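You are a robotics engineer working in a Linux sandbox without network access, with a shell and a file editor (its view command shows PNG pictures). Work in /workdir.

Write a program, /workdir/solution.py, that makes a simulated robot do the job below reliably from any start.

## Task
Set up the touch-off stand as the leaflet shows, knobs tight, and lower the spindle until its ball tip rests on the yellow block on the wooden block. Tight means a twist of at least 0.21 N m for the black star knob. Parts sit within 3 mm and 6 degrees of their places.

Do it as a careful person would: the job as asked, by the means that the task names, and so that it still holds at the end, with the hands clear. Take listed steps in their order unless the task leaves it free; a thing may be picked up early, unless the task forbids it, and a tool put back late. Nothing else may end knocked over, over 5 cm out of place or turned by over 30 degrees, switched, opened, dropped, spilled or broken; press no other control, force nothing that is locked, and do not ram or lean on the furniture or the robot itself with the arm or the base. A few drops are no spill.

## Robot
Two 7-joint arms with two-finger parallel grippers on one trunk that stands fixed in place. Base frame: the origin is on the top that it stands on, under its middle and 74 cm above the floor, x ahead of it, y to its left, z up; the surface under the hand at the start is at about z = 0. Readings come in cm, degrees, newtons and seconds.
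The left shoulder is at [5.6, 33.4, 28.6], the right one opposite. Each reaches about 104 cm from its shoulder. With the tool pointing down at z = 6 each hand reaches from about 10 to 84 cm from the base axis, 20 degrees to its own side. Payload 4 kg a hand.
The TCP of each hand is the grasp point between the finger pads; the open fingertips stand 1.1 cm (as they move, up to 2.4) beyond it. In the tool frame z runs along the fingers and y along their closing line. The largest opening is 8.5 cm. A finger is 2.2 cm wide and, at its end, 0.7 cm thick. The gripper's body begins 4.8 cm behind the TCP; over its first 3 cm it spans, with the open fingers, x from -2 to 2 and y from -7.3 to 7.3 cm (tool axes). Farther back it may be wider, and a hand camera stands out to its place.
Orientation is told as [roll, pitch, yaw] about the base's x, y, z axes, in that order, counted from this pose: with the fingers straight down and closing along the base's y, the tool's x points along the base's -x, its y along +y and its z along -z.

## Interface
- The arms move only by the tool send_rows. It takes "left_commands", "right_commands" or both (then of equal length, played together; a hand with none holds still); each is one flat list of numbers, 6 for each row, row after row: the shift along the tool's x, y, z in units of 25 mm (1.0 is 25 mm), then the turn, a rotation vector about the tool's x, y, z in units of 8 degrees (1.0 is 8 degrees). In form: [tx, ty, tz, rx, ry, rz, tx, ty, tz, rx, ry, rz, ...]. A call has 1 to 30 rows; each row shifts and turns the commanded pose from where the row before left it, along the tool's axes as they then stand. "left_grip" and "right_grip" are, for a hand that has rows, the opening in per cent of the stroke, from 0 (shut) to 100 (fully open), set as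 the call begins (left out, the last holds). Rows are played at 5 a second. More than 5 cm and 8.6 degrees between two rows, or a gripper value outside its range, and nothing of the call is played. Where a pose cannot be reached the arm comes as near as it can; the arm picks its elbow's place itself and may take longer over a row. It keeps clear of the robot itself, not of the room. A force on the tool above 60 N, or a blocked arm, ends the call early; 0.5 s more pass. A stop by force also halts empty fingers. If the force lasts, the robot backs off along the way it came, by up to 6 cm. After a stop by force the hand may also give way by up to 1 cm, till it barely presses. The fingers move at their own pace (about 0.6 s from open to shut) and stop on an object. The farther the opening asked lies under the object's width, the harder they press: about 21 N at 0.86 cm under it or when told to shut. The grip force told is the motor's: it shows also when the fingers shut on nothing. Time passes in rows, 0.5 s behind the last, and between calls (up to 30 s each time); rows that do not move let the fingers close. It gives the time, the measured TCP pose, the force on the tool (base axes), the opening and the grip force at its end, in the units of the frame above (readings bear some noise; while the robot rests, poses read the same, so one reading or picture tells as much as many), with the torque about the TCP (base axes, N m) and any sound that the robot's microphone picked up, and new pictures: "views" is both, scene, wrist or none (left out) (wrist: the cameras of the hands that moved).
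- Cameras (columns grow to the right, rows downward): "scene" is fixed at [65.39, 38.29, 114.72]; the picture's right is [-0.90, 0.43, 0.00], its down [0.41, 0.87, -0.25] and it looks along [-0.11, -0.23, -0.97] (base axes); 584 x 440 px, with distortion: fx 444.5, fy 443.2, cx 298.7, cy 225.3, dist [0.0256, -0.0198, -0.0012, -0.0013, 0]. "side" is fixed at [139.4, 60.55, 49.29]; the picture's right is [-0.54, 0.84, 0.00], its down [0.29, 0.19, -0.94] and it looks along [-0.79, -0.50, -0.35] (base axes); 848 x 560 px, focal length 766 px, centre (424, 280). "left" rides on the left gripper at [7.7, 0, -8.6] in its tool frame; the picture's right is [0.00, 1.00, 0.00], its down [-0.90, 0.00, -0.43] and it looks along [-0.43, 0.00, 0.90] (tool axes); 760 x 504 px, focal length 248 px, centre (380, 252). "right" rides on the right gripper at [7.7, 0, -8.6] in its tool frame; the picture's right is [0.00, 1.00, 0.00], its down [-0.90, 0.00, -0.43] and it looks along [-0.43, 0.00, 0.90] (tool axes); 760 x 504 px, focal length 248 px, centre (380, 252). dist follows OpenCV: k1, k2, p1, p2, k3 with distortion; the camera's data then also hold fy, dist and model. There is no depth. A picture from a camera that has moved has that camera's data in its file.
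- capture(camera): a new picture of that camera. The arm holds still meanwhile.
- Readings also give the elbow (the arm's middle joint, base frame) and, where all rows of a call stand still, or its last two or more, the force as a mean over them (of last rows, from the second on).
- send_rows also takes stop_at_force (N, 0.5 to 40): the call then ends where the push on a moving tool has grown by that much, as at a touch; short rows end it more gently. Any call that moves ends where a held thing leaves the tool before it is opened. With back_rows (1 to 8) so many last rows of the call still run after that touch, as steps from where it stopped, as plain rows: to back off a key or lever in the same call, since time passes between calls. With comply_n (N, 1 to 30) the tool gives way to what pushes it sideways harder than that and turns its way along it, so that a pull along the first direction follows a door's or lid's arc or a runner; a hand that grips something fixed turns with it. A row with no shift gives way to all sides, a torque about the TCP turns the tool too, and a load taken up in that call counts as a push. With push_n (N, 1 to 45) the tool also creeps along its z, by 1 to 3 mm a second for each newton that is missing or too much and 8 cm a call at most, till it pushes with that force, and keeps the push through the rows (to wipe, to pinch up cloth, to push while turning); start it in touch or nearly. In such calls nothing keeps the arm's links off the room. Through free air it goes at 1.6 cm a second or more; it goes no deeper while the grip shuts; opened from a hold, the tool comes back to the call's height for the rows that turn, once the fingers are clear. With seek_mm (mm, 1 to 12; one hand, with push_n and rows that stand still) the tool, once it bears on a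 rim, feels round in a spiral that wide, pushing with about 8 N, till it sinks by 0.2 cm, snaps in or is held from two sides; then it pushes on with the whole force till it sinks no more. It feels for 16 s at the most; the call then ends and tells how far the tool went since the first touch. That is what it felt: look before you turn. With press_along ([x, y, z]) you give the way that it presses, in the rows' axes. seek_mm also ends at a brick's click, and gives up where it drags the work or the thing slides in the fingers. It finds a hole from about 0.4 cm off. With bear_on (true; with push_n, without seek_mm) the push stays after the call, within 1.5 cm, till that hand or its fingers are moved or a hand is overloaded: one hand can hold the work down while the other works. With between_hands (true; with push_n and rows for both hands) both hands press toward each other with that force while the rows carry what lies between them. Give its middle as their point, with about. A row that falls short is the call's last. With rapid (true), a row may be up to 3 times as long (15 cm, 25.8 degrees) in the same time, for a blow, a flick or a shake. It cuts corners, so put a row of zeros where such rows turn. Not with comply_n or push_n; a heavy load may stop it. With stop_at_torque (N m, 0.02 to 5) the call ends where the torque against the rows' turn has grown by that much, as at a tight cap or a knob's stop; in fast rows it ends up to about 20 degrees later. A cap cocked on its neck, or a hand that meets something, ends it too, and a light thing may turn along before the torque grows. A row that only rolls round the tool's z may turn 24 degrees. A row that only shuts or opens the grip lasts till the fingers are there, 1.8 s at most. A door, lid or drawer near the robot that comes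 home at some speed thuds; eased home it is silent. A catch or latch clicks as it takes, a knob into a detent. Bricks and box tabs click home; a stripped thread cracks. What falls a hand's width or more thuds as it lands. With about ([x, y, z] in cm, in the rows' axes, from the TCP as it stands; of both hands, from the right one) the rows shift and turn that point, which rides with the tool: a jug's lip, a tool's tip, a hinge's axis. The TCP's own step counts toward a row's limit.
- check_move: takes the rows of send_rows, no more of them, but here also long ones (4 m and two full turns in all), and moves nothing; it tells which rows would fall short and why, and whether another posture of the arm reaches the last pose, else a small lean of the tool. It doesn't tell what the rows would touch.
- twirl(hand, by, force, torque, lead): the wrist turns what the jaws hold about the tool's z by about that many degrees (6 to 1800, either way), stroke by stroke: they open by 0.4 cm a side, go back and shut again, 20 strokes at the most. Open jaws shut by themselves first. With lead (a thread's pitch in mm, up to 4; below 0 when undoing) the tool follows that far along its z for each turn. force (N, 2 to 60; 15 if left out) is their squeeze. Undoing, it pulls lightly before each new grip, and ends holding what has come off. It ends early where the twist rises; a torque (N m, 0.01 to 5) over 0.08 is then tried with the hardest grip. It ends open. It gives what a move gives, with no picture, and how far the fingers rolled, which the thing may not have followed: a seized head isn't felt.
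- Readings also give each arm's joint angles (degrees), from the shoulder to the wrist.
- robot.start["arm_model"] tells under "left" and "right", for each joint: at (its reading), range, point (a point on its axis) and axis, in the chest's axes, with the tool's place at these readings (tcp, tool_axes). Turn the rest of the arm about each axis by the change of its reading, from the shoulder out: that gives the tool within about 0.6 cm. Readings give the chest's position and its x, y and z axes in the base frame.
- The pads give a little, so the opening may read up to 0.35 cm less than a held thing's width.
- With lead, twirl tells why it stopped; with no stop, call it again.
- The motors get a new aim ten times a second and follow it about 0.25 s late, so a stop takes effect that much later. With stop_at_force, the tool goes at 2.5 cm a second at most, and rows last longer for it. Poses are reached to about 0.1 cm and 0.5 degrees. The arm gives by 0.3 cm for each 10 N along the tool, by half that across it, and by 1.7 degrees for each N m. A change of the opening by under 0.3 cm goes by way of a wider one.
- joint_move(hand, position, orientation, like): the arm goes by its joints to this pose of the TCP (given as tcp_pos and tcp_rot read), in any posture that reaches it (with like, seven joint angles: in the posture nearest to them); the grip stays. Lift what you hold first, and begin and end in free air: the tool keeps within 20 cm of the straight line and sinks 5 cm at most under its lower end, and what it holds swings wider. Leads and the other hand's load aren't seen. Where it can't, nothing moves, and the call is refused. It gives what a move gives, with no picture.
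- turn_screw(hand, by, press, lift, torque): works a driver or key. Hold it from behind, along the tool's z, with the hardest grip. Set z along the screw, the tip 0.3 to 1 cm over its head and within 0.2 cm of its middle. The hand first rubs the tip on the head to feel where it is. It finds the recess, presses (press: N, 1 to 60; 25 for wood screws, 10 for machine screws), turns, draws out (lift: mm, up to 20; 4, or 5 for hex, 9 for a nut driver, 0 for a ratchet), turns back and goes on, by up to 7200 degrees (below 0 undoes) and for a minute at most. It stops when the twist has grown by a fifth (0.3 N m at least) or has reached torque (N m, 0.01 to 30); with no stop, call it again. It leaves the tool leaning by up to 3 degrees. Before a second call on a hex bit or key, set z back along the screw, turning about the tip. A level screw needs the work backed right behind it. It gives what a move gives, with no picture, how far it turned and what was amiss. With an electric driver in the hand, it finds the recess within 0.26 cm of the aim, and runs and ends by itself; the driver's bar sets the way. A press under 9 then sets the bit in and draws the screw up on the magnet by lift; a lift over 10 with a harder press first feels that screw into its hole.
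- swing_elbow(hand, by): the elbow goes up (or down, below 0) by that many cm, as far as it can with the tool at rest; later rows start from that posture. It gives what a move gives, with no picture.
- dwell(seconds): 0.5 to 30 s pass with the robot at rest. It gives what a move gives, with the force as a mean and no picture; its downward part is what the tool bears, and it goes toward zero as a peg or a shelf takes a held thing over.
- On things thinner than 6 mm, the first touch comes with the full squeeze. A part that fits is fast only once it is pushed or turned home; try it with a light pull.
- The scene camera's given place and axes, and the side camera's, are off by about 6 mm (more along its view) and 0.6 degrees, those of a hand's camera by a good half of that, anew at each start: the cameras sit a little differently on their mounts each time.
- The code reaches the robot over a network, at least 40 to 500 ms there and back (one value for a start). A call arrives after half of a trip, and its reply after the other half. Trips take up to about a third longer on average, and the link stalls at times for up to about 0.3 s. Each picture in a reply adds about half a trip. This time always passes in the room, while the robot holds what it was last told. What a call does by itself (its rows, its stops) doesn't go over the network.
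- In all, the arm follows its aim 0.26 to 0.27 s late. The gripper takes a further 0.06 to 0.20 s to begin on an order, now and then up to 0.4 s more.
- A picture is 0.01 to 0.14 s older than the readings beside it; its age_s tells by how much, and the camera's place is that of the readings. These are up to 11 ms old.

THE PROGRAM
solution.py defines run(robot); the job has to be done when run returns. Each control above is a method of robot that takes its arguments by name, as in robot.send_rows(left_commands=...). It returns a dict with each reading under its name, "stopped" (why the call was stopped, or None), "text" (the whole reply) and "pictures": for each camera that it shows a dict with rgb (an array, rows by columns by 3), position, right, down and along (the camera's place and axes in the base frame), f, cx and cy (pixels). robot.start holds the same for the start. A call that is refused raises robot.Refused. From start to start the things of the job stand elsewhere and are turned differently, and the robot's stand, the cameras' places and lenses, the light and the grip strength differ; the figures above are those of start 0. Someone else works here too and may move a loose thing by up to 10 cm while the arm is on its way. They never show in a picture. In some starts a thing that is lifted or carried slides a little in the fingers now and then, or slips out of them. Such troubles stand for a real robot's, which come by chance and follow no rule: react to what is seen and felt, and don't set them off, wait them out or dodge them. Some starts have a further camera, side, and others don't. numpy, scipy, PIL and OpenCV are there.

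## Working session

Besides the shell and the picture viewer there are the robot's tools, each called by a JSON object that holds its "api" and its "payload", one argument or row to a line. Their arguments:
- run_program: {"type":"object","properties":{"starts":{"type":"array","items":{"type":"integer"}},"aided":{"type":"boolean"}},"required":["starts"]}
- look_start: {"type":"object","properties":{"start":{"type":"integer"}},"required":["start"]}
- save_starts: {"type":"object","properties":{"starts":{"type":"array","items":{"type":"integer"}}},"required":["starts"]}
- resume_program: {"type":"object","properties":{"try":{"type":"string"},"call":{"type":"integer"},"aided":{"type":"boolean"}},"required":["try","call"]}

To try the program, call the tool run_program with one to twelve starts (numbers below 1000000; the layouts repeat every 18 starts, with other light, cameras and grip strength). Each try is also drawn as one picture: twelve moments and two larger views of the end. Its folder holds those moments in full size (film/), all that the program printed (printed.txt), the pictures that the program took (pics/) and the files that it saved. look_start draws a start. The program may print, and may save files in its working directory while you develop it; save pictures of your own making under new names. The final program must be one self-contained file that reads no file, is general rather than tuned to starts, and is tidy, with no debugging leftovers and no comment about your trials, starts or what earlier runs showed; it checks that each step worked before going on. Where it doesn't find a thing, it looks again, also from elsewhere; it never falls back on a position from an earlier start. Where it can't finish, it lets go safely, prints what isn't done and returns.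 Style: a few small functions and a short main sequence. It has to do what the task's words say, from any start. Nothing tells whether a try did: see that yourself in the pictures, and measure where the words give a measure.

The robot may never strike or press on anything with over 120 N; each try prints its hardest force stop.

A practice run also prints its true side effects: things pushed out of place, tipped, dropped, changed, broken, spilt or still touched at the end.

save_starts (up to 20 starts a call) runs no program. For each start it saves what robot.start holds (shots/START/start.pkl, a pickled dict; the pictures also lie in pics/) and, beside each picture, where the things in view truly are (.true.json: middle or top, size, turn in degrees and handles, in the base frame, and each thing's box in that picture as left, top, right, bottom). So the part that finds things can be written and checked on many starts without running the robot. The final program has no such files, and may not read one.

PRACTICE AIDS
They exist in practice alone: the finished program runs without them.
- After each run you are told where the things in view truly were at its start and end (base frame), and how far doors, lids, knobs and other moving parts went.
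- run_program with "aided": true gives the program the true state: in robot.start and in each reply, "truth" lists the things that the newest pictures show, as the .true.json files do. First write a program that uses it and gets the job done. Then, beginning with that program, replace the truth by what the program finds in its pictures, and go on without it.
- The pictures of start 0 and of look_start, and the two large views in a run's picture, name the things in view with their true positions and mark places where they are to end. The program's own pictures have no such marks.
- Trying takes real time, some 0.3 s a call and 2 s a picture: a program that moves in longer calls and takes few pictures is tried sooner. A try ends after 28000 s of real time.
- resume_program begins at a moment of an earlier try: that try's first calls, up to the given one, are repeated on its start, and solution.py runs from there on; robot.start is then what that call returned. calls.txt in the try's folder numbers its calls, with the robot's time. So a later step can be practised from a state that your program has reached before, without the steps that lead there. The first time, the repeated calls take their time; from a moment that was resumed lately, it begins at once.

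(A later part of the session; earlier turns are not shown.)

```bash
cd /workdir; cat src/f_plan.py src/g_move.py src/h_work.py
```

```text
# ---------------------------------------------------------------- planning

HOVER = 8  # how far over its work the hand stops to look
PADS = ((0, 1.2, 0), (0, 0.85, 0.15), (0, 0.5, 0.5), (-0.6, 0.5, 1.5), (0.6, 0.5, 1.5))  # contact across, up a pad; cost


@dataclass
class Targets:
    """Poses that a part may be set down in, each with a cost."""
    part: Thing
    poses: np.ndarray
    costs: np.ndarray
    lean: float = 70
    rise: float = HOVER


def slant(up, lean):
    """The cost of a tool's attitude, from the upward parts of its axes."""
    angle = tilt(-up[..., 2])
    return np.where(angle <= lean, (angle / 35) ** 2 + (up[..., 1] / 0.25) ** 2, np.inf)


def crowding(gaps):
    """The cost of the gaps that balls leave on their way (steps, cases, balls)."""
    gaps = gaps.min(0)
    return np.where(gaps.min(1) > 0, 0.05 * np.exp(-gaps.clip(0) / 0.7).sum(1), np.inf)


def assess(room, arm, poses, balls, solids, rise):
    """For tool poses that are approached from straight above: their costs, and the postures at the height of rise."""
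    column = shift(z=np.linspace(0, rise, int(rise / 2) + 1))[:, None] @ poses
    joints = arm.postures(column[[0, -1]])
    costs = np.where(np.isnan(joints).any((0, 3)), np.inf, abs(SWIVELS) / 40)
    live = np.isfinite(costs).any(1)
    costs[live] += crowding(room.clearance(carried(column[:, live], balls), solids))[:, None]
    live = np.isfinite(costs)
    low, high = joints[:, live]
    slack = np.c_[LIMITS - abs(low), low[:, 3] - 14, abs(low[:, 5])]
    costs[live] += (crowding(room.clearance(arm.links(joints[:, live]), solids) / 4) + np.exp(-slack / 8).sum(1)
                    + abs(high - arm.joints).max(1) / 200)
    return costs.min(1), joints[1, np.arange(len(poses)), costs.argmin(1)]


def cheapest(room, arm, targets, grips, costs, balls):
    """Try pairs of a target and a grip, the likeliest first. Returns cost, target's and grip's index and posture."""
    guess = targets.costs[:, None] + costs + slant(np.einsum("ti,gij->tgj", targets.poses[:, 2], grips)[..., :3], targets.lean)
    order, stride = np.argsort(guess, None)[:np.isfinite(guess).sum()], 1.0
    solids = room.obstacles(arm, targets.part)
    while len(order):
        t, g = np.unravel_index(order[:int(400 * stride):int(stride)], guess.shape)
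        extra, joints = assess(room, arm, targets.poses[t] @ grips[g], balls, solids, targets.rise)
        best = (guess[t, g] + extra).argmin()
        if np.isfinite(extra[best]):
            return guess[t[best], g[best]] + extra[best], t[best], g[best], joints[best]
        order, stride = order[int(400 * stride):], stride * 1.4
    return np.inf, None, None, None


def seat(room, arm, part, spare=0):
    poses = room.stand.pose @ shift(z=part.fall) @ part.seat @ part.alike()
    return Targets(part, poses, np.zeros(len(poses)), part.lean + spare, max(HOVER, POST_TOP + 6.5 - part.seat[2, 3]))


def free_places(room, arm, part):
    """Ways to lay a part on a clear spot, in easy reach of an arm that can seat it, as handily turned as may be."""
    goal = (room.stand.pose @ part.seat)[:2, 3]
    base = min((arm, room.other(arm)), key=lambda arm: not 28 < norm(arm.shoulder[:2] - goal) < 70).shoulder[:2]
    spots = grid(*[np.arange(low + 9, high - 9, 3) for low, high in room.table.T[:2]], [2])
    solids = room.solids(part) + [each.solids(each.joints)[0] for each in room.arms]
    space = np.min([shape.distance(apply(inv(pose), spots)) for shape, pose in solids], 0) - part.shape.radius
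    costs = (((norm(spots[:, :2] - base, axis=1) - 53) / 14) ** 2 + (10 - space).clip(0) / 3 + 99 * (space < 3)
             + norm(spots - part.middle(), axis=1) / 40 + 9 * sum(norm(spots - spot, axis=1) < 6 for spot in part.missed))
    chosen = []
    for index in np.argsort(costs)[:150]:
        if space[index] > 3 and len(chosen) < 6 and all(norm(spots[index] - spots[k]) > 9 for k in chosen):
            chosen.append(index)
    at, yaw, rest, alike = grid(chosen, range(0, 360, 30), range(len(part.rests)), range(part.symmetry)).astype(int).T
    poses = shift(*spots[at, :2].T) @ turn("z", yaw) @ part.rests[rest] @ part.alike()[alike]
    return Targets(part, poses, costs[at] + 12 * rest)


def choose_grip(room, part, aim, spare):
    """The best way to take a part so that it can go to one of the targets of aim: arm, grip and posture, or None."""
    best = np.inf, None
    for arm, (frame, width) in itertools.product(room.arms, part.holds):
        flip, angle, pad = grid((0, 180), np.arange(0, 360, 7.5), range(len(PADS))).T
        across, depth, costs = np.array(PADS)[pad.astype(int)].T
        grips = frame @ turn("z", flip) @ turn("y", angle) @ shift(across, 0, depth - fingertip(width))
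        grip = Grip(None, width, min(STROKE, width + spare))
        poses = part.pose @ part.alike()[:, None] @ grips
        picks, joints = slant(poses[..., 2, :3], 70), np.zeros(poses.shape[:2] + (7,))
        targets = aim(room, arm, part)
        usable = tilt(-targets.poses[:, 2] @ grips[:, :, 2].T).min(0, initial=180) <= targets.lean
        picks[(picks > 8) | ~usable] = np.inf
        live = np.isfinite(picks)
        extra, joints[live] = assess(room, arm, poses[live], grip.balls(), room.obstacles(arm), HOVER)
        picks[live] += extra
        costs = costs + picks.min(0) + norm(frame[:3, 3] - part.shape.middle) / 4 + 9 * (not arm.calibrated)
        cost, _, g, _ = cheapest(room, arm, targets, grips, costs, grip.balls())
        if cost < best[0]:
            best = cost, (arm, replace(grip, pose=grips[g]), joints[picks[:, g].argmin(), g])
    return best[1]


def passable(arm, gap_of, start, end):
    """Whether the arm can swing straight from one posture to another."""
    joints = np.linspace(start, end, int(abs(end - start).max() / 1.5) + 3)
    path, gaps = arm.chain(joints)[2][:, :3, 3], gap_of(joints)
    run = np.r_[0, np.cumsum(norm(np.diff(path[:, :2], axis=0), axis=1))] / 4
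    along = unit(path[-1] - path[0])
    aside = path - path[0] - ((path - path[0]) @ along).clip(0, norm(path[-1] - path[0]))[:, None] * along
    return ((gaps > np.minimum(np.minimum(gaps[0] + run, gaps[-1] + run[-1] - run), 2) - 0.3).all()
            and norm(aside, axis=1).max() < 18 and path[:, 2].min() > min(path[0, 2], path[-1, 2]) - 4)


def route(room, arm, goal, barred):
    """Postures that lead the arm and its load to the goal, well clear of all things and by no barred swing."""
    balls, other = hand_balls(arm.opening, arm.opening), room.other(arm)
    if arm.part:
        balls = np.vstack([balls, carried(inv(arm.grip.pose), arm.part.shape.balls())])
    solids = room.solids(arm.part) + arm.solids(arm.joints)[:1] + other.solids(other.joints)

    def gap_of(joints):
        every = np.concatenate([carried(arm.chain(joints)[2], balls), arm.links(joints) - [0, 0, 0, 0, 1]], 1)
        return np.minimum(room.clearance(every, solids).min(1), every[:, :len(balls), 2].min(1) - 5)

    ends = np.array([arm.joints, goal])
    raised = arm.postures(shift(z=np.array([5, 10, 16, 24]))[:, None] @ arm.chain(ends)[2]).reshape(-1, 7)
    between = ends[0] + RANDOM.random((300, 1)) * (ends[1] - ends[0]) - RANDOM.random((300, 1)) * [0, 35, 0, 0, 0, 0, 0]
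    nodes = np.vstack([raised, between + RANDOM.normal(0, 22, (300, 7)) * RANDOM.random((300, 1))])
    nodes = nodes[(abs(nodes) < LIMITS).all(1) & (nodes[:, 3] > 14)]
    nodes = np.vstack([ends, nodes[gap_of(nodes) > 2][:150]])
    change = abs(nodes[:, None] - nodes)
    times, cleared = change.max(2) + change.sum(2) / 10 + 30, set()
    for start, end in barred:
        times[np.ix_(abs(nodes - start).max(1) < 5, abs(nodes - end).max(1) < 5)] = np.inf
    for _ in range(500):
        came_from, way = dijkstra(times, indices=0, return_predecessors=True)[1], [1]
        while way[0] > 0:
            way.insert(0, came_from[way[0]])
        if way[0] < 0:
            break
        for hop in set(itertools.pairwise(way)) - cleared:
            if not passable(arm, gap_of, *nodes[list(hop)]):
                times[hop] = np.inf
                break
            cleared.add(hop)
        else:
            return nodes[way[1:]]
    return []


# ---------------------------------------------------------------- moving about and looking


def swing_arm(room, arm, goal):
    """Take an arm to a posture, by another way if the robot refuses one."""
    barred = []
    while len(barred) < 6 and len(way := route(room, arm, goal, barred)):
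        try:
            for posture in way:
                arm.swing_to(posture)
            return
        except Refusal:
            barred.append((arm.joints, posture))
    raise Trouble(f"the {arm.side} arm finds no way")


def park(room, arm):
    if norm((arm.pose - arm.chain(arm.parked())[2])[:3, 3]) > 5:
        swing_arm(room, arm, arm.parked())


def travel(room, arm, goal):
    park(room, room.other(arm))
    swing_arm(room, arm, goal)


@contextmanager
def dip(arm, opening):
    """However the work under the hand ends, the hand comes straight back up, open unless it holds a part."""
    height = arm.pose[2, 3]
    try:
        yield
    finally:
        if not arm.part:
            arm.fingers(opening)
        arm.slide(shift(z=height - arm.pose[2, 3]) @ arm.pose, stop_at_force=15)


def descend(arm, goal, stages, force):
    """Go down to a pose by stages (height over it, cm a row). Returns whether the hand met something."""
    return any(arm.slide(shift(z=height) @ goal, pace, stop_at_force=force) for height, pace in stages)


def look(room, arms, point, height, yaws=range(0, 360, 30)):
    """A view of a point from about that far above it, by whichever of the arms gets there best."""
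    x, y, yaw = grid((0, -7, 7), (0, -7, 7), yaws).T
    targets = Targets(None, shift(*point) @ shift(x, y) @ turn("z", yaw), np.hypot(x, y) / 7 + RANDOM.random(len(x)), rise=0)
    tools = turn("y", np.arange(120, 241, 15)) @ shift(z=-height)
    plans = [(*cheapest(room, arm, targets, tools, 0, hand_balls(STROKE, STROKE)), arm) for arm in arms]
    cost, _, _, joints, arm = min(plans, key=itemgetter(0))
    if cost == np.inf:
        raise Trouble("a place is out of sight")
    travel(room, arm, joints)
    arm.fingers(STROKE)
    return room.view(arm.side)


def fit_mount(stand, views):
    """The stand's pose and a change of the camera's mount that suit the views; the first and last face each other."""
    first, last = (Pattern(STAND, view, view.clear).settle(stand, FLAT * 2)[1] for view in (views[0], views[-1]))
    stand = first @ motion(step_of(inv(first) @ last) / 2)
    given, change = views[0].pose, inv(views[0].pose) @ stand @ inv(first) @ views[0].pose
    for reach in (0.8, 0.4):
        for view in views:
            view.pose = view.pose @ change
        stand, change, share = fit(STAND, stand, views, FLAT * 2, mount_slack=[0.3] * 3 + [0.5] * 3, reach=reach)
    if share < 0.65:
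        raise Trouble("the pictures do not show the stand clearly")
    return stand, inv(given) @ views[0].pose @ change


def calibrate(room, arm):
    """Measure the stand and the mount of a hand's camera together, from three looks. Returns these views."""
    x, y, _ = room.stand.pose[:3, 3] - arm.shoulder
    yaws = np.degrees(np.arctan2(y, x)) + 180 - np.copysign(90, arm.joints[6]) * np.array([1, 0, -1])
    points = apply(room.stand.pose, grid((-6, 0, 6), [0], [0]))
    views = [look(room, [arm], point, 22, (yaw - 10, yaw, yaw + 10)) for point, yaw in zip(points, yaws)]
    room.stand.pose, change = fit_mount(room.stand.pose, views)
    arm.mount, arm.calibrated = arm.mount @ change, True
    return views


def find_stand(room, pictures):
    """Find stand, leaflet and table in new pictures, or in the given ones. Returns the views."""
    views = [room.view(camera, pictures.get(camera)) for camera in room.cameras]
    find(room, room.stand, views)
    if room.stand.pose is not None:
        find_leaflet(room, views)
    if room.leaflet.pose is None:
        for arm in room.arms:
            arm.slide(shift(z=7) @ arm.pose, stop_at_force=8)
        raise Trouble("the stand and its leaflet are not in sight")
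    measure_table(room, views)
    return views


def search(room, part):
    """Look for a part from more and more places."""
    find_parts(room, [room.view(camera) for camera in room.cameras])
    spots = grid(*[np.linspace(low + 12, high - 12, int((high - low) / 28) + 1) for low, high in room.table.T[:2]], [0])
    first = room.stand.middle() if part.last is None else part.last
    for spot in [first, *sorted(spots, key=lambda spot: norm(spot - first))]:
        if part.pose is None:
            with suppress(Trouble):
                find_parts(room, [look(room, room.arms, spot * [1, 1, 0], 24)])
    if part.pose is None:
        raise Trouble(f"the {part.name} is nowhere in sight")


# ---------------------------------------------------------------- handling the parts

PITCH_MM, TWIST = 1.25, 0.3  # of the studs' thread; what the knobs are tightened to, in N m


def pick(room, arm, part, grip, posture):
    """Go over a part, look at it closely, and lift it."""
    roomy = room.clearance(carried(arm.chain(posture)[2], hand_balls(STROKE, STROKE)), room.obstacles(arm)).min() > 0.5
    travel(room, arm, posture)
    arm.fingers(STROKE if roomy else grip.opening)
    if not study(room, part, room.view(arm.side)):
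        raise Trouble(f"the {part.name} is not where it seemed to be")
    goal = part.nearest(part.pose, arm.pose @ inv(grip.pose)) @ grip.pose
    off = step_of(inv(arm.pose) @ shift(z=HOVER) @ goal)
    cost, _ = assess(room, arm, goal[None], grip.balls(), room.obstacles(arm), HOVER)
    if norm(off[:3]) > 2.5 or norm(off[3:]) > 15 or cost[0] == np.inf:
        raise Trouble(f"the {part.name} needs another grip")
    with dip(arm, grip.opening):
        arm.fingers(grip.opening)
        if descend(arm, goal, [(HOVER, 1), (1.5, 0.5), (0.6, 0.25), (0, 0.15)], 8):
            raise Trouble(f"the hand met something over the {part.name}")
        arm.fingers(0)
        if abs(arm.opening - grip.width) > 0.45:
            raise Trouble(f"the fingers missed the {part.name}")
        arm.hold(part, grip, goal @ inv(grip.pose))


def gauge(room, arm):
    """Measure how the held part has slid between the pads: most likely downward and about their closing line."""
    part, view = arm.part, room.view(arm.side)
    pattern = Pattern(part.shape, view, view.clear)
    axes = arm.pose @ turn("y", np.degrees(np.arctan2(arm.pose[2, 0], arm.pose[2, 2])))
    found = [(0.35, part.pose)]
    for aside, doubt in ((0, 0), (0.3, 0.05)):
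        slack = np.array([aside, 0.05, 0.3, 0.3, 4, 0.3])
        for start in (part.pose, pattern.settle(part.pose, 2 * slack, axes)[1]):
            merit, pose = refine(pattern, start, slack, axes)
            found.append((merit - doubt - 0.03 * (start is not part.pose), pose))
    arm.hold(part, arm.grip, max(found, key=MERIT)[1])


def carry(room, arm, targets):
    """Carry the held part over the best of the targets. Returns that one, or None if none is in reach."""
    for _ in range(3):
        _, index, _, posture = cheapest(room, arm, targets, arm.grip.pose[None], 0, arm.grip.balls())
        if index is None:
            return None
        travel(room, arm, posture)
        gauge(room, arm)
        tool = targets.poses[index] @ arm.grip.pose
        cost, _ = assess(room, arm, tool[None], arm.grip.balls(), room.obstacles(arm), targets.rise)
        if cost[0] + slant(tool[2, :3], targets.lean + 5) < np.inf:
            return targets.poses[index]


def lower(arm, goal, entry):
    """Lower the held part toward a pose. Returns how far over it the part came to bear, -inf if it never did."""
    stages = [(entry + 2, 0.8), (entry + 0.9, 0.3), (entry + 0.4, 0.15), (-0.9, 0.25)]
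    return arm.part.pose[2, 3] - goal[2, 3] if descend(arm, goal @ arm.grip.pose, stages, 6) else -np.inf


def lay_down(room, arm):
    """Lay the held part on a clear spot of the table."""
    part = arm.part
    goal = carry(room, arm, free_places(room, arm, part))
    if goal is None:
        raise Trouble(f"there is no place for the {part.name}")
    with dip(arm, arm.grip.opening):
        if lower(arm, goal, 0.5) > 1:
            part.missed.append(part.middle(goal))
            raise Trouble(f"something lies under the {part.name}")
        arm.part = None


def tighten(arm):
    """Screw down the knob between the fingers; one that binds early is undone again."""
    turns = 0
    while turns < 8:
        stopped = arm.call("twirl", hand=arm.side, by=1080, lead=PITCH_MM, torque=TWIST, force=20)
        turns += arm.reply["fingers rolled"] / 360
        if stopped and turns > 4 and "torque asked for" in arm.reply["stopped"]:
            return
        if stopped:
            arm.call("twirl", hand=arm.side, by=-min(1800, 360 * turns + 90), lead=-PITCH_MM, force=20)
            break
    raise Trouble("the knob did not screw down")


def insert(room, arm, goal):
    """Lower the held part into its seat, feel that it is home, and let go."""
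    part = arm.part
    goal = shift(*RANDOM.normal(0, 0.1 * (part.jams > 1), 2)) @ goal
    if part.shape is KNOB:
        goal = shift(*(part.middle(goal) - part.middle())) @ part.pose
    with dip(arm, arm.grip.opening):
        height = lower(arm, goal, part.entry)
        if 0.25 < height < part.entry + 0.3 and part.shape in (WOOD, YELLOW, BRIDGE):
            arm.rows(np.zeros((3, 6)), push_n=8, seek_mm=4, press_along=(-arm.pose[2, :3]).tolist())
            height = part.pose[2, 3] - goal[2, 3]
        if not -0.9 < height < 0.25:
            part.jams += 1
            raise Trouble(f"the {part.name} did not come home")
        arm.part = None
        if part.shape is KNOB:
            tighten(arm)


def shows_seated(room, part, view):
    """Whether a view shows the part in its seat."""
    goal = room.stand.pose @ part.seat
    pattern = Pattern(part.shape, view, room.mask(view, part, apply(goal, part.shape.points)[:, 2].max()))
    turns = (0, 15, 30, 45) if part.shape is KNOB else (0,)
    merit, pose = max((refine(pattern, goal @ turn("z", angle), ASKEW / 3) for angle in turns), key=MERIT)
    return merit > LIKELY and norm(part.middle(pose) - part.middle(goal)) < 0.3 and tilt(pose[2, 2]) < 4


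def confirm(room, arm, part):
    """See that the part just let go is in its seat, with more looks if the first is not clear."""
    part.pose = room.stand.pose @ part.seat
    part.seated = (shows_seated(room, part, room.view(arm.side))
                   or any(shows_seated(room, part, look(room, [arm], part.middle(), 14)) for _ in range(2)))
    if not part.seated:
        study(room, part, room.view(arm.side))
        raise Trouble(f"the {part.name} is not in its seat")


def drag(room, bridge):
    """Draw the bridge nearer to an arm, with the shut fingertips in its hole."""
    arm = min(room.arms, key=lambda arm: norm(arm.shoulder - bridge.middle()))
    if not study(room, bridge, look(room, [arm], bridge.middle(), 14)):
        raise Trouble("the bridge is not where it seemed to be")
    balls, solids = hand_balls(0, 0), room.obstacles(arm, bridge)
    lean, across = grid(range(-50, 51, 5), (-0.5, 0, 0.5)).T
    tools = shift(across, 0, 0.4 + 1.15 * abs(np.sin(np.radians(lean)))) @ turn("y", lean) @ DOWN @ shift(z=-fingertip(0))
    targets = Targets(None, shift(*bridge.middle()[:2]) @ turn("z", range(0, 360, 15)), np.zeros(24))
    cost, t, g, posture = cheapest(room, arm, targets, tools, 0, balls)
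    if cost == np.inf:
        raise Trouble("the bridge is out of reach")
    start = targets.poses[t] @ tools[g]
    pulls = grid(range(-24, 25, 2), range(-24, 25, 2), [0])
    ways = shift(*np.moveaxis(np.linspace(0, pulls, 12), -1, 0))
    gaps = room.clearance(carried(ways @ shift(z=1.5) @ bridge.pose, bridge.shape.balls()), solids).min((0, 2))
    costs = (norm((bridge.middle() + pulls - arm.shoulder)[:, :2], axis=1) - 64).clip(0) + norm(pulls, axis=1) / 4
    costs += np.where(gaps > 0, 0, np.inf) + assess(room, arm, ways[-1] @ start, balls, solids, HOVER)[0]
    travel(room, arm, posture)
    with dip(arm, 0):
        arm.fingers(0)
        if descend(arm, start, [(HOVER, 1), (2, 0.5), (0, 0.25)], 6):
            raise Trouble("the fingers missed the bridge's hole")
        arm.slide(shift(*pulls[costs.argmin()]) @ arm.pose, 0.6, stop_at_force=15)
        arm.slide(shift(*-unit(pulls[costs.argmin()]) / 2) @ arm.pose, 0.3)
        bridge.pose = shift(*(arm.pose - start)[:2, 3]) @ bridge.pose


def fetch(room, part, aims):
    """Pick a part up for the first of the aims that some grip allows. Returns whether there is such a grip."""
    for aim, spare in itertools.product(aims, (1.8, 0.9)):
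        if plan := choose_grip(room, part, aim, spare):
            arm, grip, posture = plan
            pick(room, arm, part, grip, posture)
            return True
    return False


def make_reachable(room, part):
    """For a part that no grip suits: look closer, then draw it nearer or take a neighbour away."""
    if part.shape is BRIDGE and min(norm((arm.shoulder - part.middle())[:2]) for arm in room.arms) > 68:
        drag(room, part)
    elif study(room, part, look(room, room.arms, part.middle(), 14)) and not fetch(room, part, (seat, free_places)):
        points = apply(part.pose, part.shape.points)
        gaps = {other: other.shape.distance(apply(inv(other.pose), points)).min() for other in room.loose(part)}
        if not any(fetch(room, other, [free_places]) for other in sorted(gaps, key=gaps.get) if gaps[other] < 6):
            raise Trouble(f"no grip suits the {part.name} as it lies")


def advance(room, part):
    """Take the next step toward seating a part."""
    arm = next((arm for arm in room.arms if arm.part), None)
    on_plate = [other for other in room.loose(part)
                if (abs(apply(inv(room.stand.pose) @ other.pose, other.shape.points))[:, :2] < [13, 5.5]).all(1).any()]
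    if arm:
        goal = carry(room, arm, seat(room, arm, part, 5)) if arm.part is part and part.jams < 4 else None
        if goal is None:
            arm.part.jams = 0
            lay_down(room, arm)
        else:
            insert(room, arm, goal)
            confirm(room, arm, part)
    elif part.pose is None:
        search(room, part)
    elif not (any(fetch(room, other, [free_places]) for other in on_plate) or fetch(room, part, (seat, free_places))):
        make_reachable(room, part)


# ---------------------------------------------------------------- the job


def attempt(step, *arguments, tries=3):
    """Repeat a step until it works. Returns its result, or None."""
    for _ in range(tries):
        try:
            return step(*arguments)
        except Trouble as trouble:
            print(trouble)


def take_stock(room):
    """Find the stand, measure it with both hands' cameras and find the parts. Returns whether that worked."""
    views = attempt(find_stand, room, room.robot.start["pictures"], tries=1) or attempt(find_stand, room, {})
    if views:
        find_parts(room, views[:2])
        for arm in sorted(room.arms, key=lambda arm: -norm(arm.shoulder - room.stand.middle())):
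            views = (attempt(calibrate, room, arm, tries=2) or []) + views
        find_parts(room, views)
    return any(arm.calibrated for arm in room.arms)


def install(room, part):
    for _ in range(24):
        attempt(advance, room, part, tries=1)
        if part.seated:
            return True
    return False


def withdraw(room):
    """Lay down whatever is still held and take both hands clear."""
    for arm in room.arms:
        if arm.part:
            attempt(lay_down, room, arm)
    for arm in room.arms:
        attempt(park, room, arm)


def run(robot):
    room = Room(robot)
    if take_stock(room):
        all(install(room, part) for part in room.parts)
    withdraw(room)
    undone = [part.name for part in room.parts if not part.seated]
    print("Not in place: " + ", ".join(undone) if undone else "The stand is set up and the spindle rests on the block.")
```

```bash
cd /workdir; cat tmp/tail.py tmp/mock.py tmp/dev.py tmp/sub.py tmp/t13.py tmp/t24.py; ls runs runs/008*
```

```text
# ================= development tail
import pickle as _pickle, time as _time, traceback as _tb
np.set_printoptions(precision=2, suppress=True, linewidth=200)
_LOG = []
class _Rec:
    def __init__(s, robot):
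        s.r, s.start, s.Refused, s.clock, s.t0, s.truth = robot, robot.start, robot.Refused, 0, _time.time(), robot.start.get("truth")
        _LOG.append(("start", {}, s.strip(robot.start)))
    def strip(s, r):
        return {**r, "pictures": {c: {k: v for k, v in p.items() if k != "rgb"} for c, p in r.get("pictures", {}).items()}}
    def __getattr__(s, name):
        def f(**k):
            try: r = getattr(s.r, name)(**k)
            except s.Refused as e:
                _LOG.append((name, k, str(e))); print("      REFUSED", len(_LOG) - 1, name, e); raise
            _LOG.append((name, k, s.strip(r))); s.clock = r.get("clock", s.clock); s.truth = r.get("truth") or s.truth
            h = k.get("hand") or ("left" if "left_commands" in k else "right")
            odd = [l for l in r.get("text", "").split("\n") if "sound" in l or "heard" in l]
            if name == "twirl": print("      twirl", len(_LOG) - 1, r.get("fingers rolled"), r.get("strokes"), r["stopped"], r[h + "_tcp_pos"], r[h + "_joint angles"], odd)
            elif r.get("stopped") or odd: print("      stop", len(_LOG) - 1, name, r.get("stopped", "")and r["stopped"][:70], r.get(h + "_tcp_pos"), r.get(h + "_contact_force"), r.get(h + "_moment"), odd)
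            if name == "joint_move" and not r["stopped"]:
                d = abs(np.array(r[h + "_joint angles"]) - k["like"]).max()
                if d > 8: print("      posture differs", len(_LOG) - 1, np.round(k["like"]), r[h + "_joint angles"])
            return r
        return f
_R = [None]
def _say(*a): print(f"  [{len(_LOG) - 1} t{_R[0].clock:.0f}/{_time.time() - _R[0].t0:.0f}]", *a, flush=True)
def _true(part):
    key = {"wooden block": "wood", "yellow block": "yellow"}.get(part.name, part.name.split()[-1])
    ts = [t for t in _R[0].truth or [] if key in t["name"]]
    if not ts or part.pose is None: return ""
    t = min(ts, key=lambda t: norm(part.middle() - t["centre"]))
    return f"err {part.middle() - t['centre']} true tilt {t['tilt']}"
def _wrap(name, after):
    f = globals()[name]
    def g(*a, **k):
        pre = a[1].grip.pose if name == "gauge" else None
        r = f(*a, **k); after(r, *a, **({"pre": pre} if name == "gauge" else {})); return r
    globals()[name] = g
_M = []
_wrap("refine", lambda r, *a: _M.append(r))
def _top(n): return " ".join(f"{m:.2f}" for m, _ in _M[-n:])
_wrap("calibrate", lambda r, room, arm: _say("calibrated", arm.side, step_of(room.stand.pose).round(3).tolist(), step_of(arm.mount)))
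_wrap("take_stock", lambda r, room: _say("stock", room.table.tolist(), [(p.name, None if p.pose is None else p.middle().round(1).tolist()) for p in room.parts + [room.leaflet]]))
_wrap("recognise", lambda r, room, part, view, thorough: thorough and _say("recognise", part.name, f"merit {r[0]:.2f} shown {r[2]:.2f} moved", part.middle(r[1]) - part.middle(), f"tilt {tilt(r[1][2, 2]):.0f}"))
_wrap("study", lambda r, room, part, view: _say("study", part.name, r, _true(part)))
_wrap("pick", lambda r, room, arm, part, grip, q: _say("picked", part.name, arm.side, f"tilt {tilt(-arm.pose[2, 2]):.0f} width {arm.opening} off", step_of(inv(grip.pose) @ arm.grip.pose)))
_wrap("gauge", lambda r, room, arm, pre: _say("gauge", _top(4), "slid", apply(inv(arm.grip.pose), arm.part.shape.middle[None])[0] - apply(inv(pre), arm.part.shape.middle[None])[0], f"ry {step_of(inv(arm.grip.pose) @ pre)[4]:.1f}", _true(arm.part)))
_wrap("lower", lambda r, arm, goal, entry: _say("lowered", f"{r:.2f} off", step_of(inv(goal) @ arm.part.pose), f"tool tilt {tilt(-arm.pose[2, 2]):.0f}"))
_wrap("shows_seated", lambda r, room, part, view: _say("seated?", part.name, r, _top(4 if part.shape is KNOB else 1), step_of(inv(room.stand.pose @ part.seat) @ max(_M[-4 if part.shape is KNOB else -1:], key=MERIT)[1]), _true(part)))
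for _n in ("lay_down", "drag", "search", "make_reachable"): _wrap(_n, lambda r, *a, _n=_n: _say(_n, "done"))
_run = run
def run(robot):
    _R[0] = _Rec(robot)
    try: _run(_R[0])
    except Exception: _tb.print_exc(); print(_tb.format_exc())
    finally: _say("end"); _pickle.dump(_LOG, open("log.pkl", "wb"))
exec(open('/workdir/tmp/dev.py').read())
import copy
VERBOSE='-v' in sys.argv
class Mock:
    class Refused(Exception): pass
    def __init__(s,i):
        s.start=start(i); s.world=true_room(Still(i),i); s.clock=0; s.hops=0; s.pics=0; s.turns=0; s.gap=9
        s.q={a.side:a.joints for a in s.world.arms}; s.T={a.side:a.pose for a in s.world.arms}; s.w={'left':8.5,'right':8.5}; s.held={}
        s.A={a.side:a for a in s.world.arms}
    def reply(s,stopped=None,**k):
        r=dict(stopped=stopped,**k)
        for h,a in s.A.items():
            r[h+'_tcp_pos']=s.T[h][:3,3]; r[h+'_joint angles']=s.q[h]*a.signs; r[h+'_grip_width']=s.w[h]
            with warnings.catch_warnings(action='ignore'): r[h+'_tcp_rot']=Rotation.from_matrix((s.T[h]@DOWN)[:3,:3]).as_euler('xyz',degrees=True)
        return r
    def place(s,h,T):
        s.T[h]=T
        if h in s.held: p,rel=s.held[h]; p.pose=T@rel
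    def joint_move(s,hand,position,orientation,like):
        q=np.array(like)*s.A[hand].signs; dt=abs(q-s.q[hand]).max()/20+.9; s.clock+=dt; s.hops+=1
        s.q[hand]=q; s.place(hand,s.A[hand].chain(q)[2])
        if VERBOSE: print('      hop',hand,q.round().astype(int),s.T[hand][:3,3].round(),'%.0fs'%dt)
        return s.reply()
    def twirl(s,hand,by,**k):
        s.held.pop(hand,None); s.w[hand]=4.4; s.turns+=1; s.clock+=88
        return s.reply(None if s.turns%2 else 'the torque asked for',**{'fingers rolled':by})
    def send_rows(s,stop_at_force=None,**k):
        h='left' if 'left_commands' in k else 'right'; rows=np.reshape(k[h+'_commands'],(-1,6))*[2.5,2.5,2.5,8,8,8]
        assert len(rows)<=30 and norm(rows[:,:3],axis=1).max()<5 and norm(rows[:,3:],axis=1).max()<8.6
        s.clock+=.7+max(len(rows)*.2,norm(rows[:,:3],axis=1).sum()/2.5*bool(stop_at_force))
        if h+'_grip' in k:
            s.w[h]=k[h+'_grip']*.085
            if s.w[h]>0: s.held.pop(h,None)
            else:
                for p in s.world.parts:
                    if p.shape.distance(apply(inv(p.pose)@s.T[h],np.array([[0,y,1.6] for y in(-2,-1,0,1,2,2.5)]))).min()<.3:
                        y=apply(inv(s.T[h])@p.pose,p.shape.points)[:,1]; s.w[h]=np.ptp(y); s.held[h]=p,inv(s.T[h])@p.pose
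        if not rows.any(): return s.reply()
        for row in rows:
            T=s.T[h]@motion(row); qs=s.A[h].postures(T); ok=~np.isnan(qs).any(1)
            if not ok.any(): print('      SHORT',h,T[:3,3],s.q[h]); return s.reply()
            s.q[h]=qs[ok][abs(qs[ok]-s.q[h]).max(1).argmin()]; down=T[2,3]<s.T[h][2,3]; s.place(h,T)
            if h in s.held and down:
                p=s.held[h][0]; S=s.world.stand.pose@p.seat; low=apply(p.pose,p.shape.points)[:,2].min()
                floor=S[2,3]+p.fall if norm((p.pose-S)[:2,3])<.3 and p.pose[2,2]>.99 else 0
                if low<floor: s.place(h,shift(z=floor-low)@T); return s.reply('force')
            b=s.world.parts[2]
            if s.w[h]==0:
                tip=(T@shift(z=fingertip(0)))[:3,3]; d=tip[:2]-b.middle()[:2]
                if tip[2]<1.7 and 1<norm(d)<2.2: b.pose=shift(*(d-unit(d)))@b.pose
        return s.reply()
def view(room,camera,picture=None): room.robot.pics+=picture is None
Room.view=view
def study(room,part,view):
    t=room.robot.world.parts[room.parts.index(part)]; near=norm(t.middle()-part.middle())<3; part.pose=t.pose.copy(); return near
def find_parts(room,views):
    for p,t in zip(room.parts,room.robot.world.parts):
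        if p.pose is None: p.pose=t.pose.copy()
def gauge(room,arm): room.robot.pics+=1
def shows_seated(room,part,view):
    t=room.robot.world.parts[room.parts.index(part)]; return norm((t.pose-room.stand.pose@part.seat)[:3,3])<1
def find_stand(room,pictures):
    w=room.robot.world; room.stand.pose,room.leaflet.pose,room.table,room.wall=w.stand.pose,w.leaflet.pose,w.table,w.wall; return [None]*3
def calibrate(room,arm):
    x, y, _ = room.stand.pose[:3, 3] - arm.shoulder
    yaws = np.degrees(np.arctan2(y, x)) + 180 - np.copysign(90, arm.joints[6]) * np.array([1, 0, -1])
    views = [look(room, [arm], room.stand.pose[:3, 3], 22, (yaw - 15, yaw, yaw + 15)) for yaw in yaws]
    arm.calibrated=True; return views
def traced(name):
    f=globals()[name]
    def g(room,*a):
        if name=='pick': T=a[0].chain(a[3])[2]; print(f"    pick {a[1].name} {a[0].side} tilt {tilt(-T[2,2]):.0f} t={room.robot.clock:.0f}")
        elif name=='insert': print(f"    insert tilt {tilt(-a[0].pose[2,2]):.0f}",a[0].joints.round().astype(int))
        else: print('   ',name)
        r=f(room,*a)
        if name=='drag': print('     ->',a[0].middle())
        return r
    globals()[name]=g
for n in ('lay_down','drag','make_reachable','search')+('pick','insert')*(VERBOSE or '-p' in sys.argv): traced(n)
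if __name__=='__main__':
  for i in [int(a) for a in sys.argv[1:] if a[0]!='-']:
    m=Mock(i); t0=time.process_time(); print('start',i); run(m); print(f'  clock {m.clock:.0f} hops {m.hops} pics {m.pics} cpu {time.process_time()-t0:.0f}',flush=True)
import pickle,json,glob,sys,time
for f in sorted(glob.glob('/workdir/src/[a-z]_*.py')): exec(compile(open(f).read(),f,'exec'))
np.set_printoptions(precision=2,suppress=True,linewidth=170)
SHAPES={'wood':WOOD,'yellow':YELLOW,'bridge':BRIDGE,'bushing':BUSHING,'knob':KNOB,'spindle':SPINDLE,'leaflet':LEAFLET}
def key(t):
    for k in SHAPES:
        if k in t['name']: return k
def true_pose(t):
    k=key(t); sh=SHAPES[k]
    if k=='leaflet': return shift(*t['centre'][:2])@turn('z',t['yaw'])@shift(y=-2.18,z=13.47)@turn('x',60)
    if k=='spindle': return shift(*t['centre'])@turn('z',t['yaw']-90)@turn('y',t['tilt'])@shift(z=-6.4)
    return shift(*t['centre'])@turn('z',t['yaw'])@turn('x',t['tilt'])@shift(z=-t['size'][2]/2)
def truth(i):
    d={}
    for f in glob.glob(f'/workdir/shots/{i}/pics/*.true.json'):
        for t in json.load(open(f))['things']: d[(t['name'],tuple(t['centre']))]=t
    return [d[k] for k in sorted(d)]
def start(i): return pickle.load(open(f'/workdir/shots/{i}/start.pkl','rb'))
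STARTS=list(range(36))+[44,62]
def draw(im,v,sh,T,col=(0,255,0),k=1):
    E=sh.edges((inv(T)@v.pose)[:3,3])
    for p in v.project(apply(T,E[:,:3])): cv2.circle(im,tuple(((p+.5)*k).astype(int)),0 if k<3 else 1,col,-1)

STANDS={0:(50,9.6,180),17:(40,9.5,180),3:(60,-9.53,0),5:(50,-9.55,0),9:(25.4,5,-90),11:(25.4,-14.6,-90),13:(25.4,10,-90),14:(25.5,-4.8,-90)}
for a,bs in {0:(1,2,7,10,12),3:(4,6,8,16),9:(15,)}.items():
    for b in bs: STANDS[b]=STANDS[a]
def stand_pose(i):
    x,y,a=STANDS[i%18]; return shift(x,y)@turn('z',a)
class Still:
    def __init__(s,i): s.start=start(i)

def table_of(i):
    x,y,a=STANDS[i%18]
    return np.array([[-7,y-70,0],[78,y+70,0.]]) if a==-90 else np.array([[-12,-42.5,0],[120,42.5,0.]])
def true_room(robot,i):
    room=Room(robot); room.stand.pose=stand_pose(i); room.table=table_of(i); T=truth(i); k=0
    for p in room.parts+[room.leaflet]:
        tt=[t for t in T if SHAPES[key(t)] is p.shape]; t=tt[k if p.shape is KNOB else 0]; k+=p.shape is KNOB
        p.pose=true_pose(t)
    behind=np.round(room.stand.pose[:3,1])
    room.wall=[(Shape(slab("any",0,200,10,200,1)),turn('z',np.degrees(np.arctan2(behind[1],behind[0])))@shift((room.table@behind).max()+10.5))]
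    return room

class Log:
    def __init__(s,name):
        s.dir=glob.glob(f'/workdir/runs/{name}*')[0]; s.L=pickle.load(open(s.dir+'/log.pkl','rb')); s.i=int(s.dir.split('start')[-1])
        s.n=np.cumsum([not isinstance(r,str) for _,_,r in s.L])-1
    def reply(s,k):
        r=dict(s.L[k][2]); r['pictures']={c:{**p,'rgb':cv2.imread(s.file(k,c))[...,::-1]} for c,p in r['pictures'].items()}; return r
    def file(s,k,c):
        if not hasattr(s,'files'):
            ks=[j for j,l in enumerate(s.L) if j and not isinstance(l[2],str) and l[2]['pictures']]
            fs=sorted((f for f in glob.glob(s.dir+'/pics/*.png') if '/000_' not in f),key=lambda f:int(f.split('/')[-1].split('_')[0])); s.files=dict(zip(ks,fs))
        return s.files[k] if k else f'{s.dir}/pics/000_{c}.png'
    def readings(s,k):
        while isinstance(s.L[k][2],str) or 'left_tcp_pos' not in s.L[k][2]: k-=1
        return s.L[k][2]
    def room(s):
        s.start=s.reply(0); return true_room(s,s.i)
    def view(s,room,k):
        for a in room.arms: a.reply=s.readings(k)
        (c,p),=s.reply(k)['pictures'].items(); return room.view(c,p)
    def caps(s): return [(k,l[1]['camera']) for k,l in enumerate(s.L) if l[0]=='capture']
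def montage(ims,n,f='/workdir/tmp/a.png'):
    ims=list(ims)
    while len(ims)%n: ims.append(ims[0]*0)
    cv2.imwrite(f,np.vstack([np.hstack(ims[i:i+n]) for i in range(0,len(ims),n)])[...,::-1])
def overlay(v,items,box=None,k=1,mask=None):
    im=v.rgb.clip(0,255); im=(im*(.6+.4*(v.clear if mask is None else mask)[...,None])).astype(np.uint8); im=cv2.resize(im,None,fx=k,fy=k,interpolation=cv2.INTER_CUBIC)
    for (sh,T),col in zip(items,[(0,255,0),(255,0,0),(0,255,255)]*5): draw(im,v,sh,T,col,k)
    return im if box is None else im[box[1]*k:box[3]*k,box[0]*k:box[2]*k]
def calibrated(name,skip=0):
    g=Log(name); room=g.room(); caps=g.caps()[skip:]
    for grp in (caps[:3],caps[3:6]):
        arm=room.arms[grp[0][1]=='right']; room.stand.pose,ch=fit_mount(stand_pose(g.i),[g.view(room,k) for k,_ in grp]); arm.mount=arm.mount@ch; arm.calibrated=True
        print(name,arm.side,step_of(room.stand.pose)[[0,1,5]],step_of(ch))
    return g,room
def held_truth(g,k,arm,part):
    tt=[t for t in g.L[k][2]['truth'] if key(t) and SHAPES[key(t)] is part.shape]
    return min(tt,key=lambda t:norm(t['centre']-arm.pose[:3,3]))
def sub(f,a,b):
    f='/workdir/src/'+f; s=open(f).read(); assert s.count(a)==1,(f,a,s.count(a)); open(f,'w').write(s.replace(a,b))
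exec(open('/workdir/tmp/dev.py').read())
for i in map(int,sys.argv[1:]):
    t0=time.time()
    room=Room(Still(i)); pics=room.robot.start['pictures']
    views=[room.view(c,pics[c]) for c in ('scene','left','right','side') if c in pics and (c!='side' or i>=18)]
    find(room,room.stand,views); measure_table(room,views); find_leaflet(room,views)
    T=truth(i)
    e=None if room.leaflet.pose is None else (room.leaflet.pose-true_pose([t for t in T if key(t)=='leaflet'][0]))[:2,[3,0]].T.ravel().round(2)
    print(i,'stand',step_of(inv(stand_pose(i))@room.stand.pose)[[0,1,5]].round(1),'table',room.table[:,:2].ravel(),'leaflet',e,end=' ')
    for th in sorted(room.parts,key=lambda p:p.shape is KNOB):
        find(room,th,views)
        if th.pose is None: print(th.name[:4],'MISS',end=' '); continue
        t=min([t for t in T if SHAPES[key(t)] is th.shape],key=lambda t:norm(th.middle(true_pose(t))-th.middle())); d=norm(th.middle(true_pose(t))-th.middle()); ang=tilt(true_pose(t)[:3,2]@th.pose[:3,2])
        if th.shape is SPINDLE: ang=min(ang,180-ang)
        if d>3 or ang>25: print(th.name[:4],'WRONG',th.middle().round(),round(ang),end=' ')
    print(round(time.time()-t0),flush=True)
exec(open('/workdir/tmp/dev.py').read())
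g=Log('008_start3'); room=g.room(); rows=[]; n6=0
for k,(n,a,r) in enumerate(g.L):
    if n!='joint_move' or isinstance(r,str): continue
    arm=room.arms[a['hand']=='right']; arm.reply=g.readings(k-1); q0=arm.joints; q1=np.array(a['like'])*arm.signs; arm.reply=r
    dt=r['clock']-g.readings(k-1)['clock']
    if (q1[5]<0 or abs(q1[4])>60) and n6<25: n6+=1; print(k,q0.round().astype(int),q1.round().astype(int),arm.joints.round().astype(int),round(dt,1))
    rows.append((abs(q1-q0).max(),dt,norm(arm.pose[:3,3]-a['position']),abs(arm.joints-q1).max()))
rows=np.array(rows); print(np.quantile(rows,[.1,.5,.9,.99],axis=0))
print(g.L[135][2]['text'][-700:])
runs:
002_start0
003_start3
004_start3
006_start3
007_start3
008_start0
008_start3

runs/008_start0:
calls.txt
film
film.png
log.pkl
pics
printed.txt
solution.py

runs/008_start3:
calls.txt
film
film.png
log.pkl
pics
printed.txt
solution.py
```

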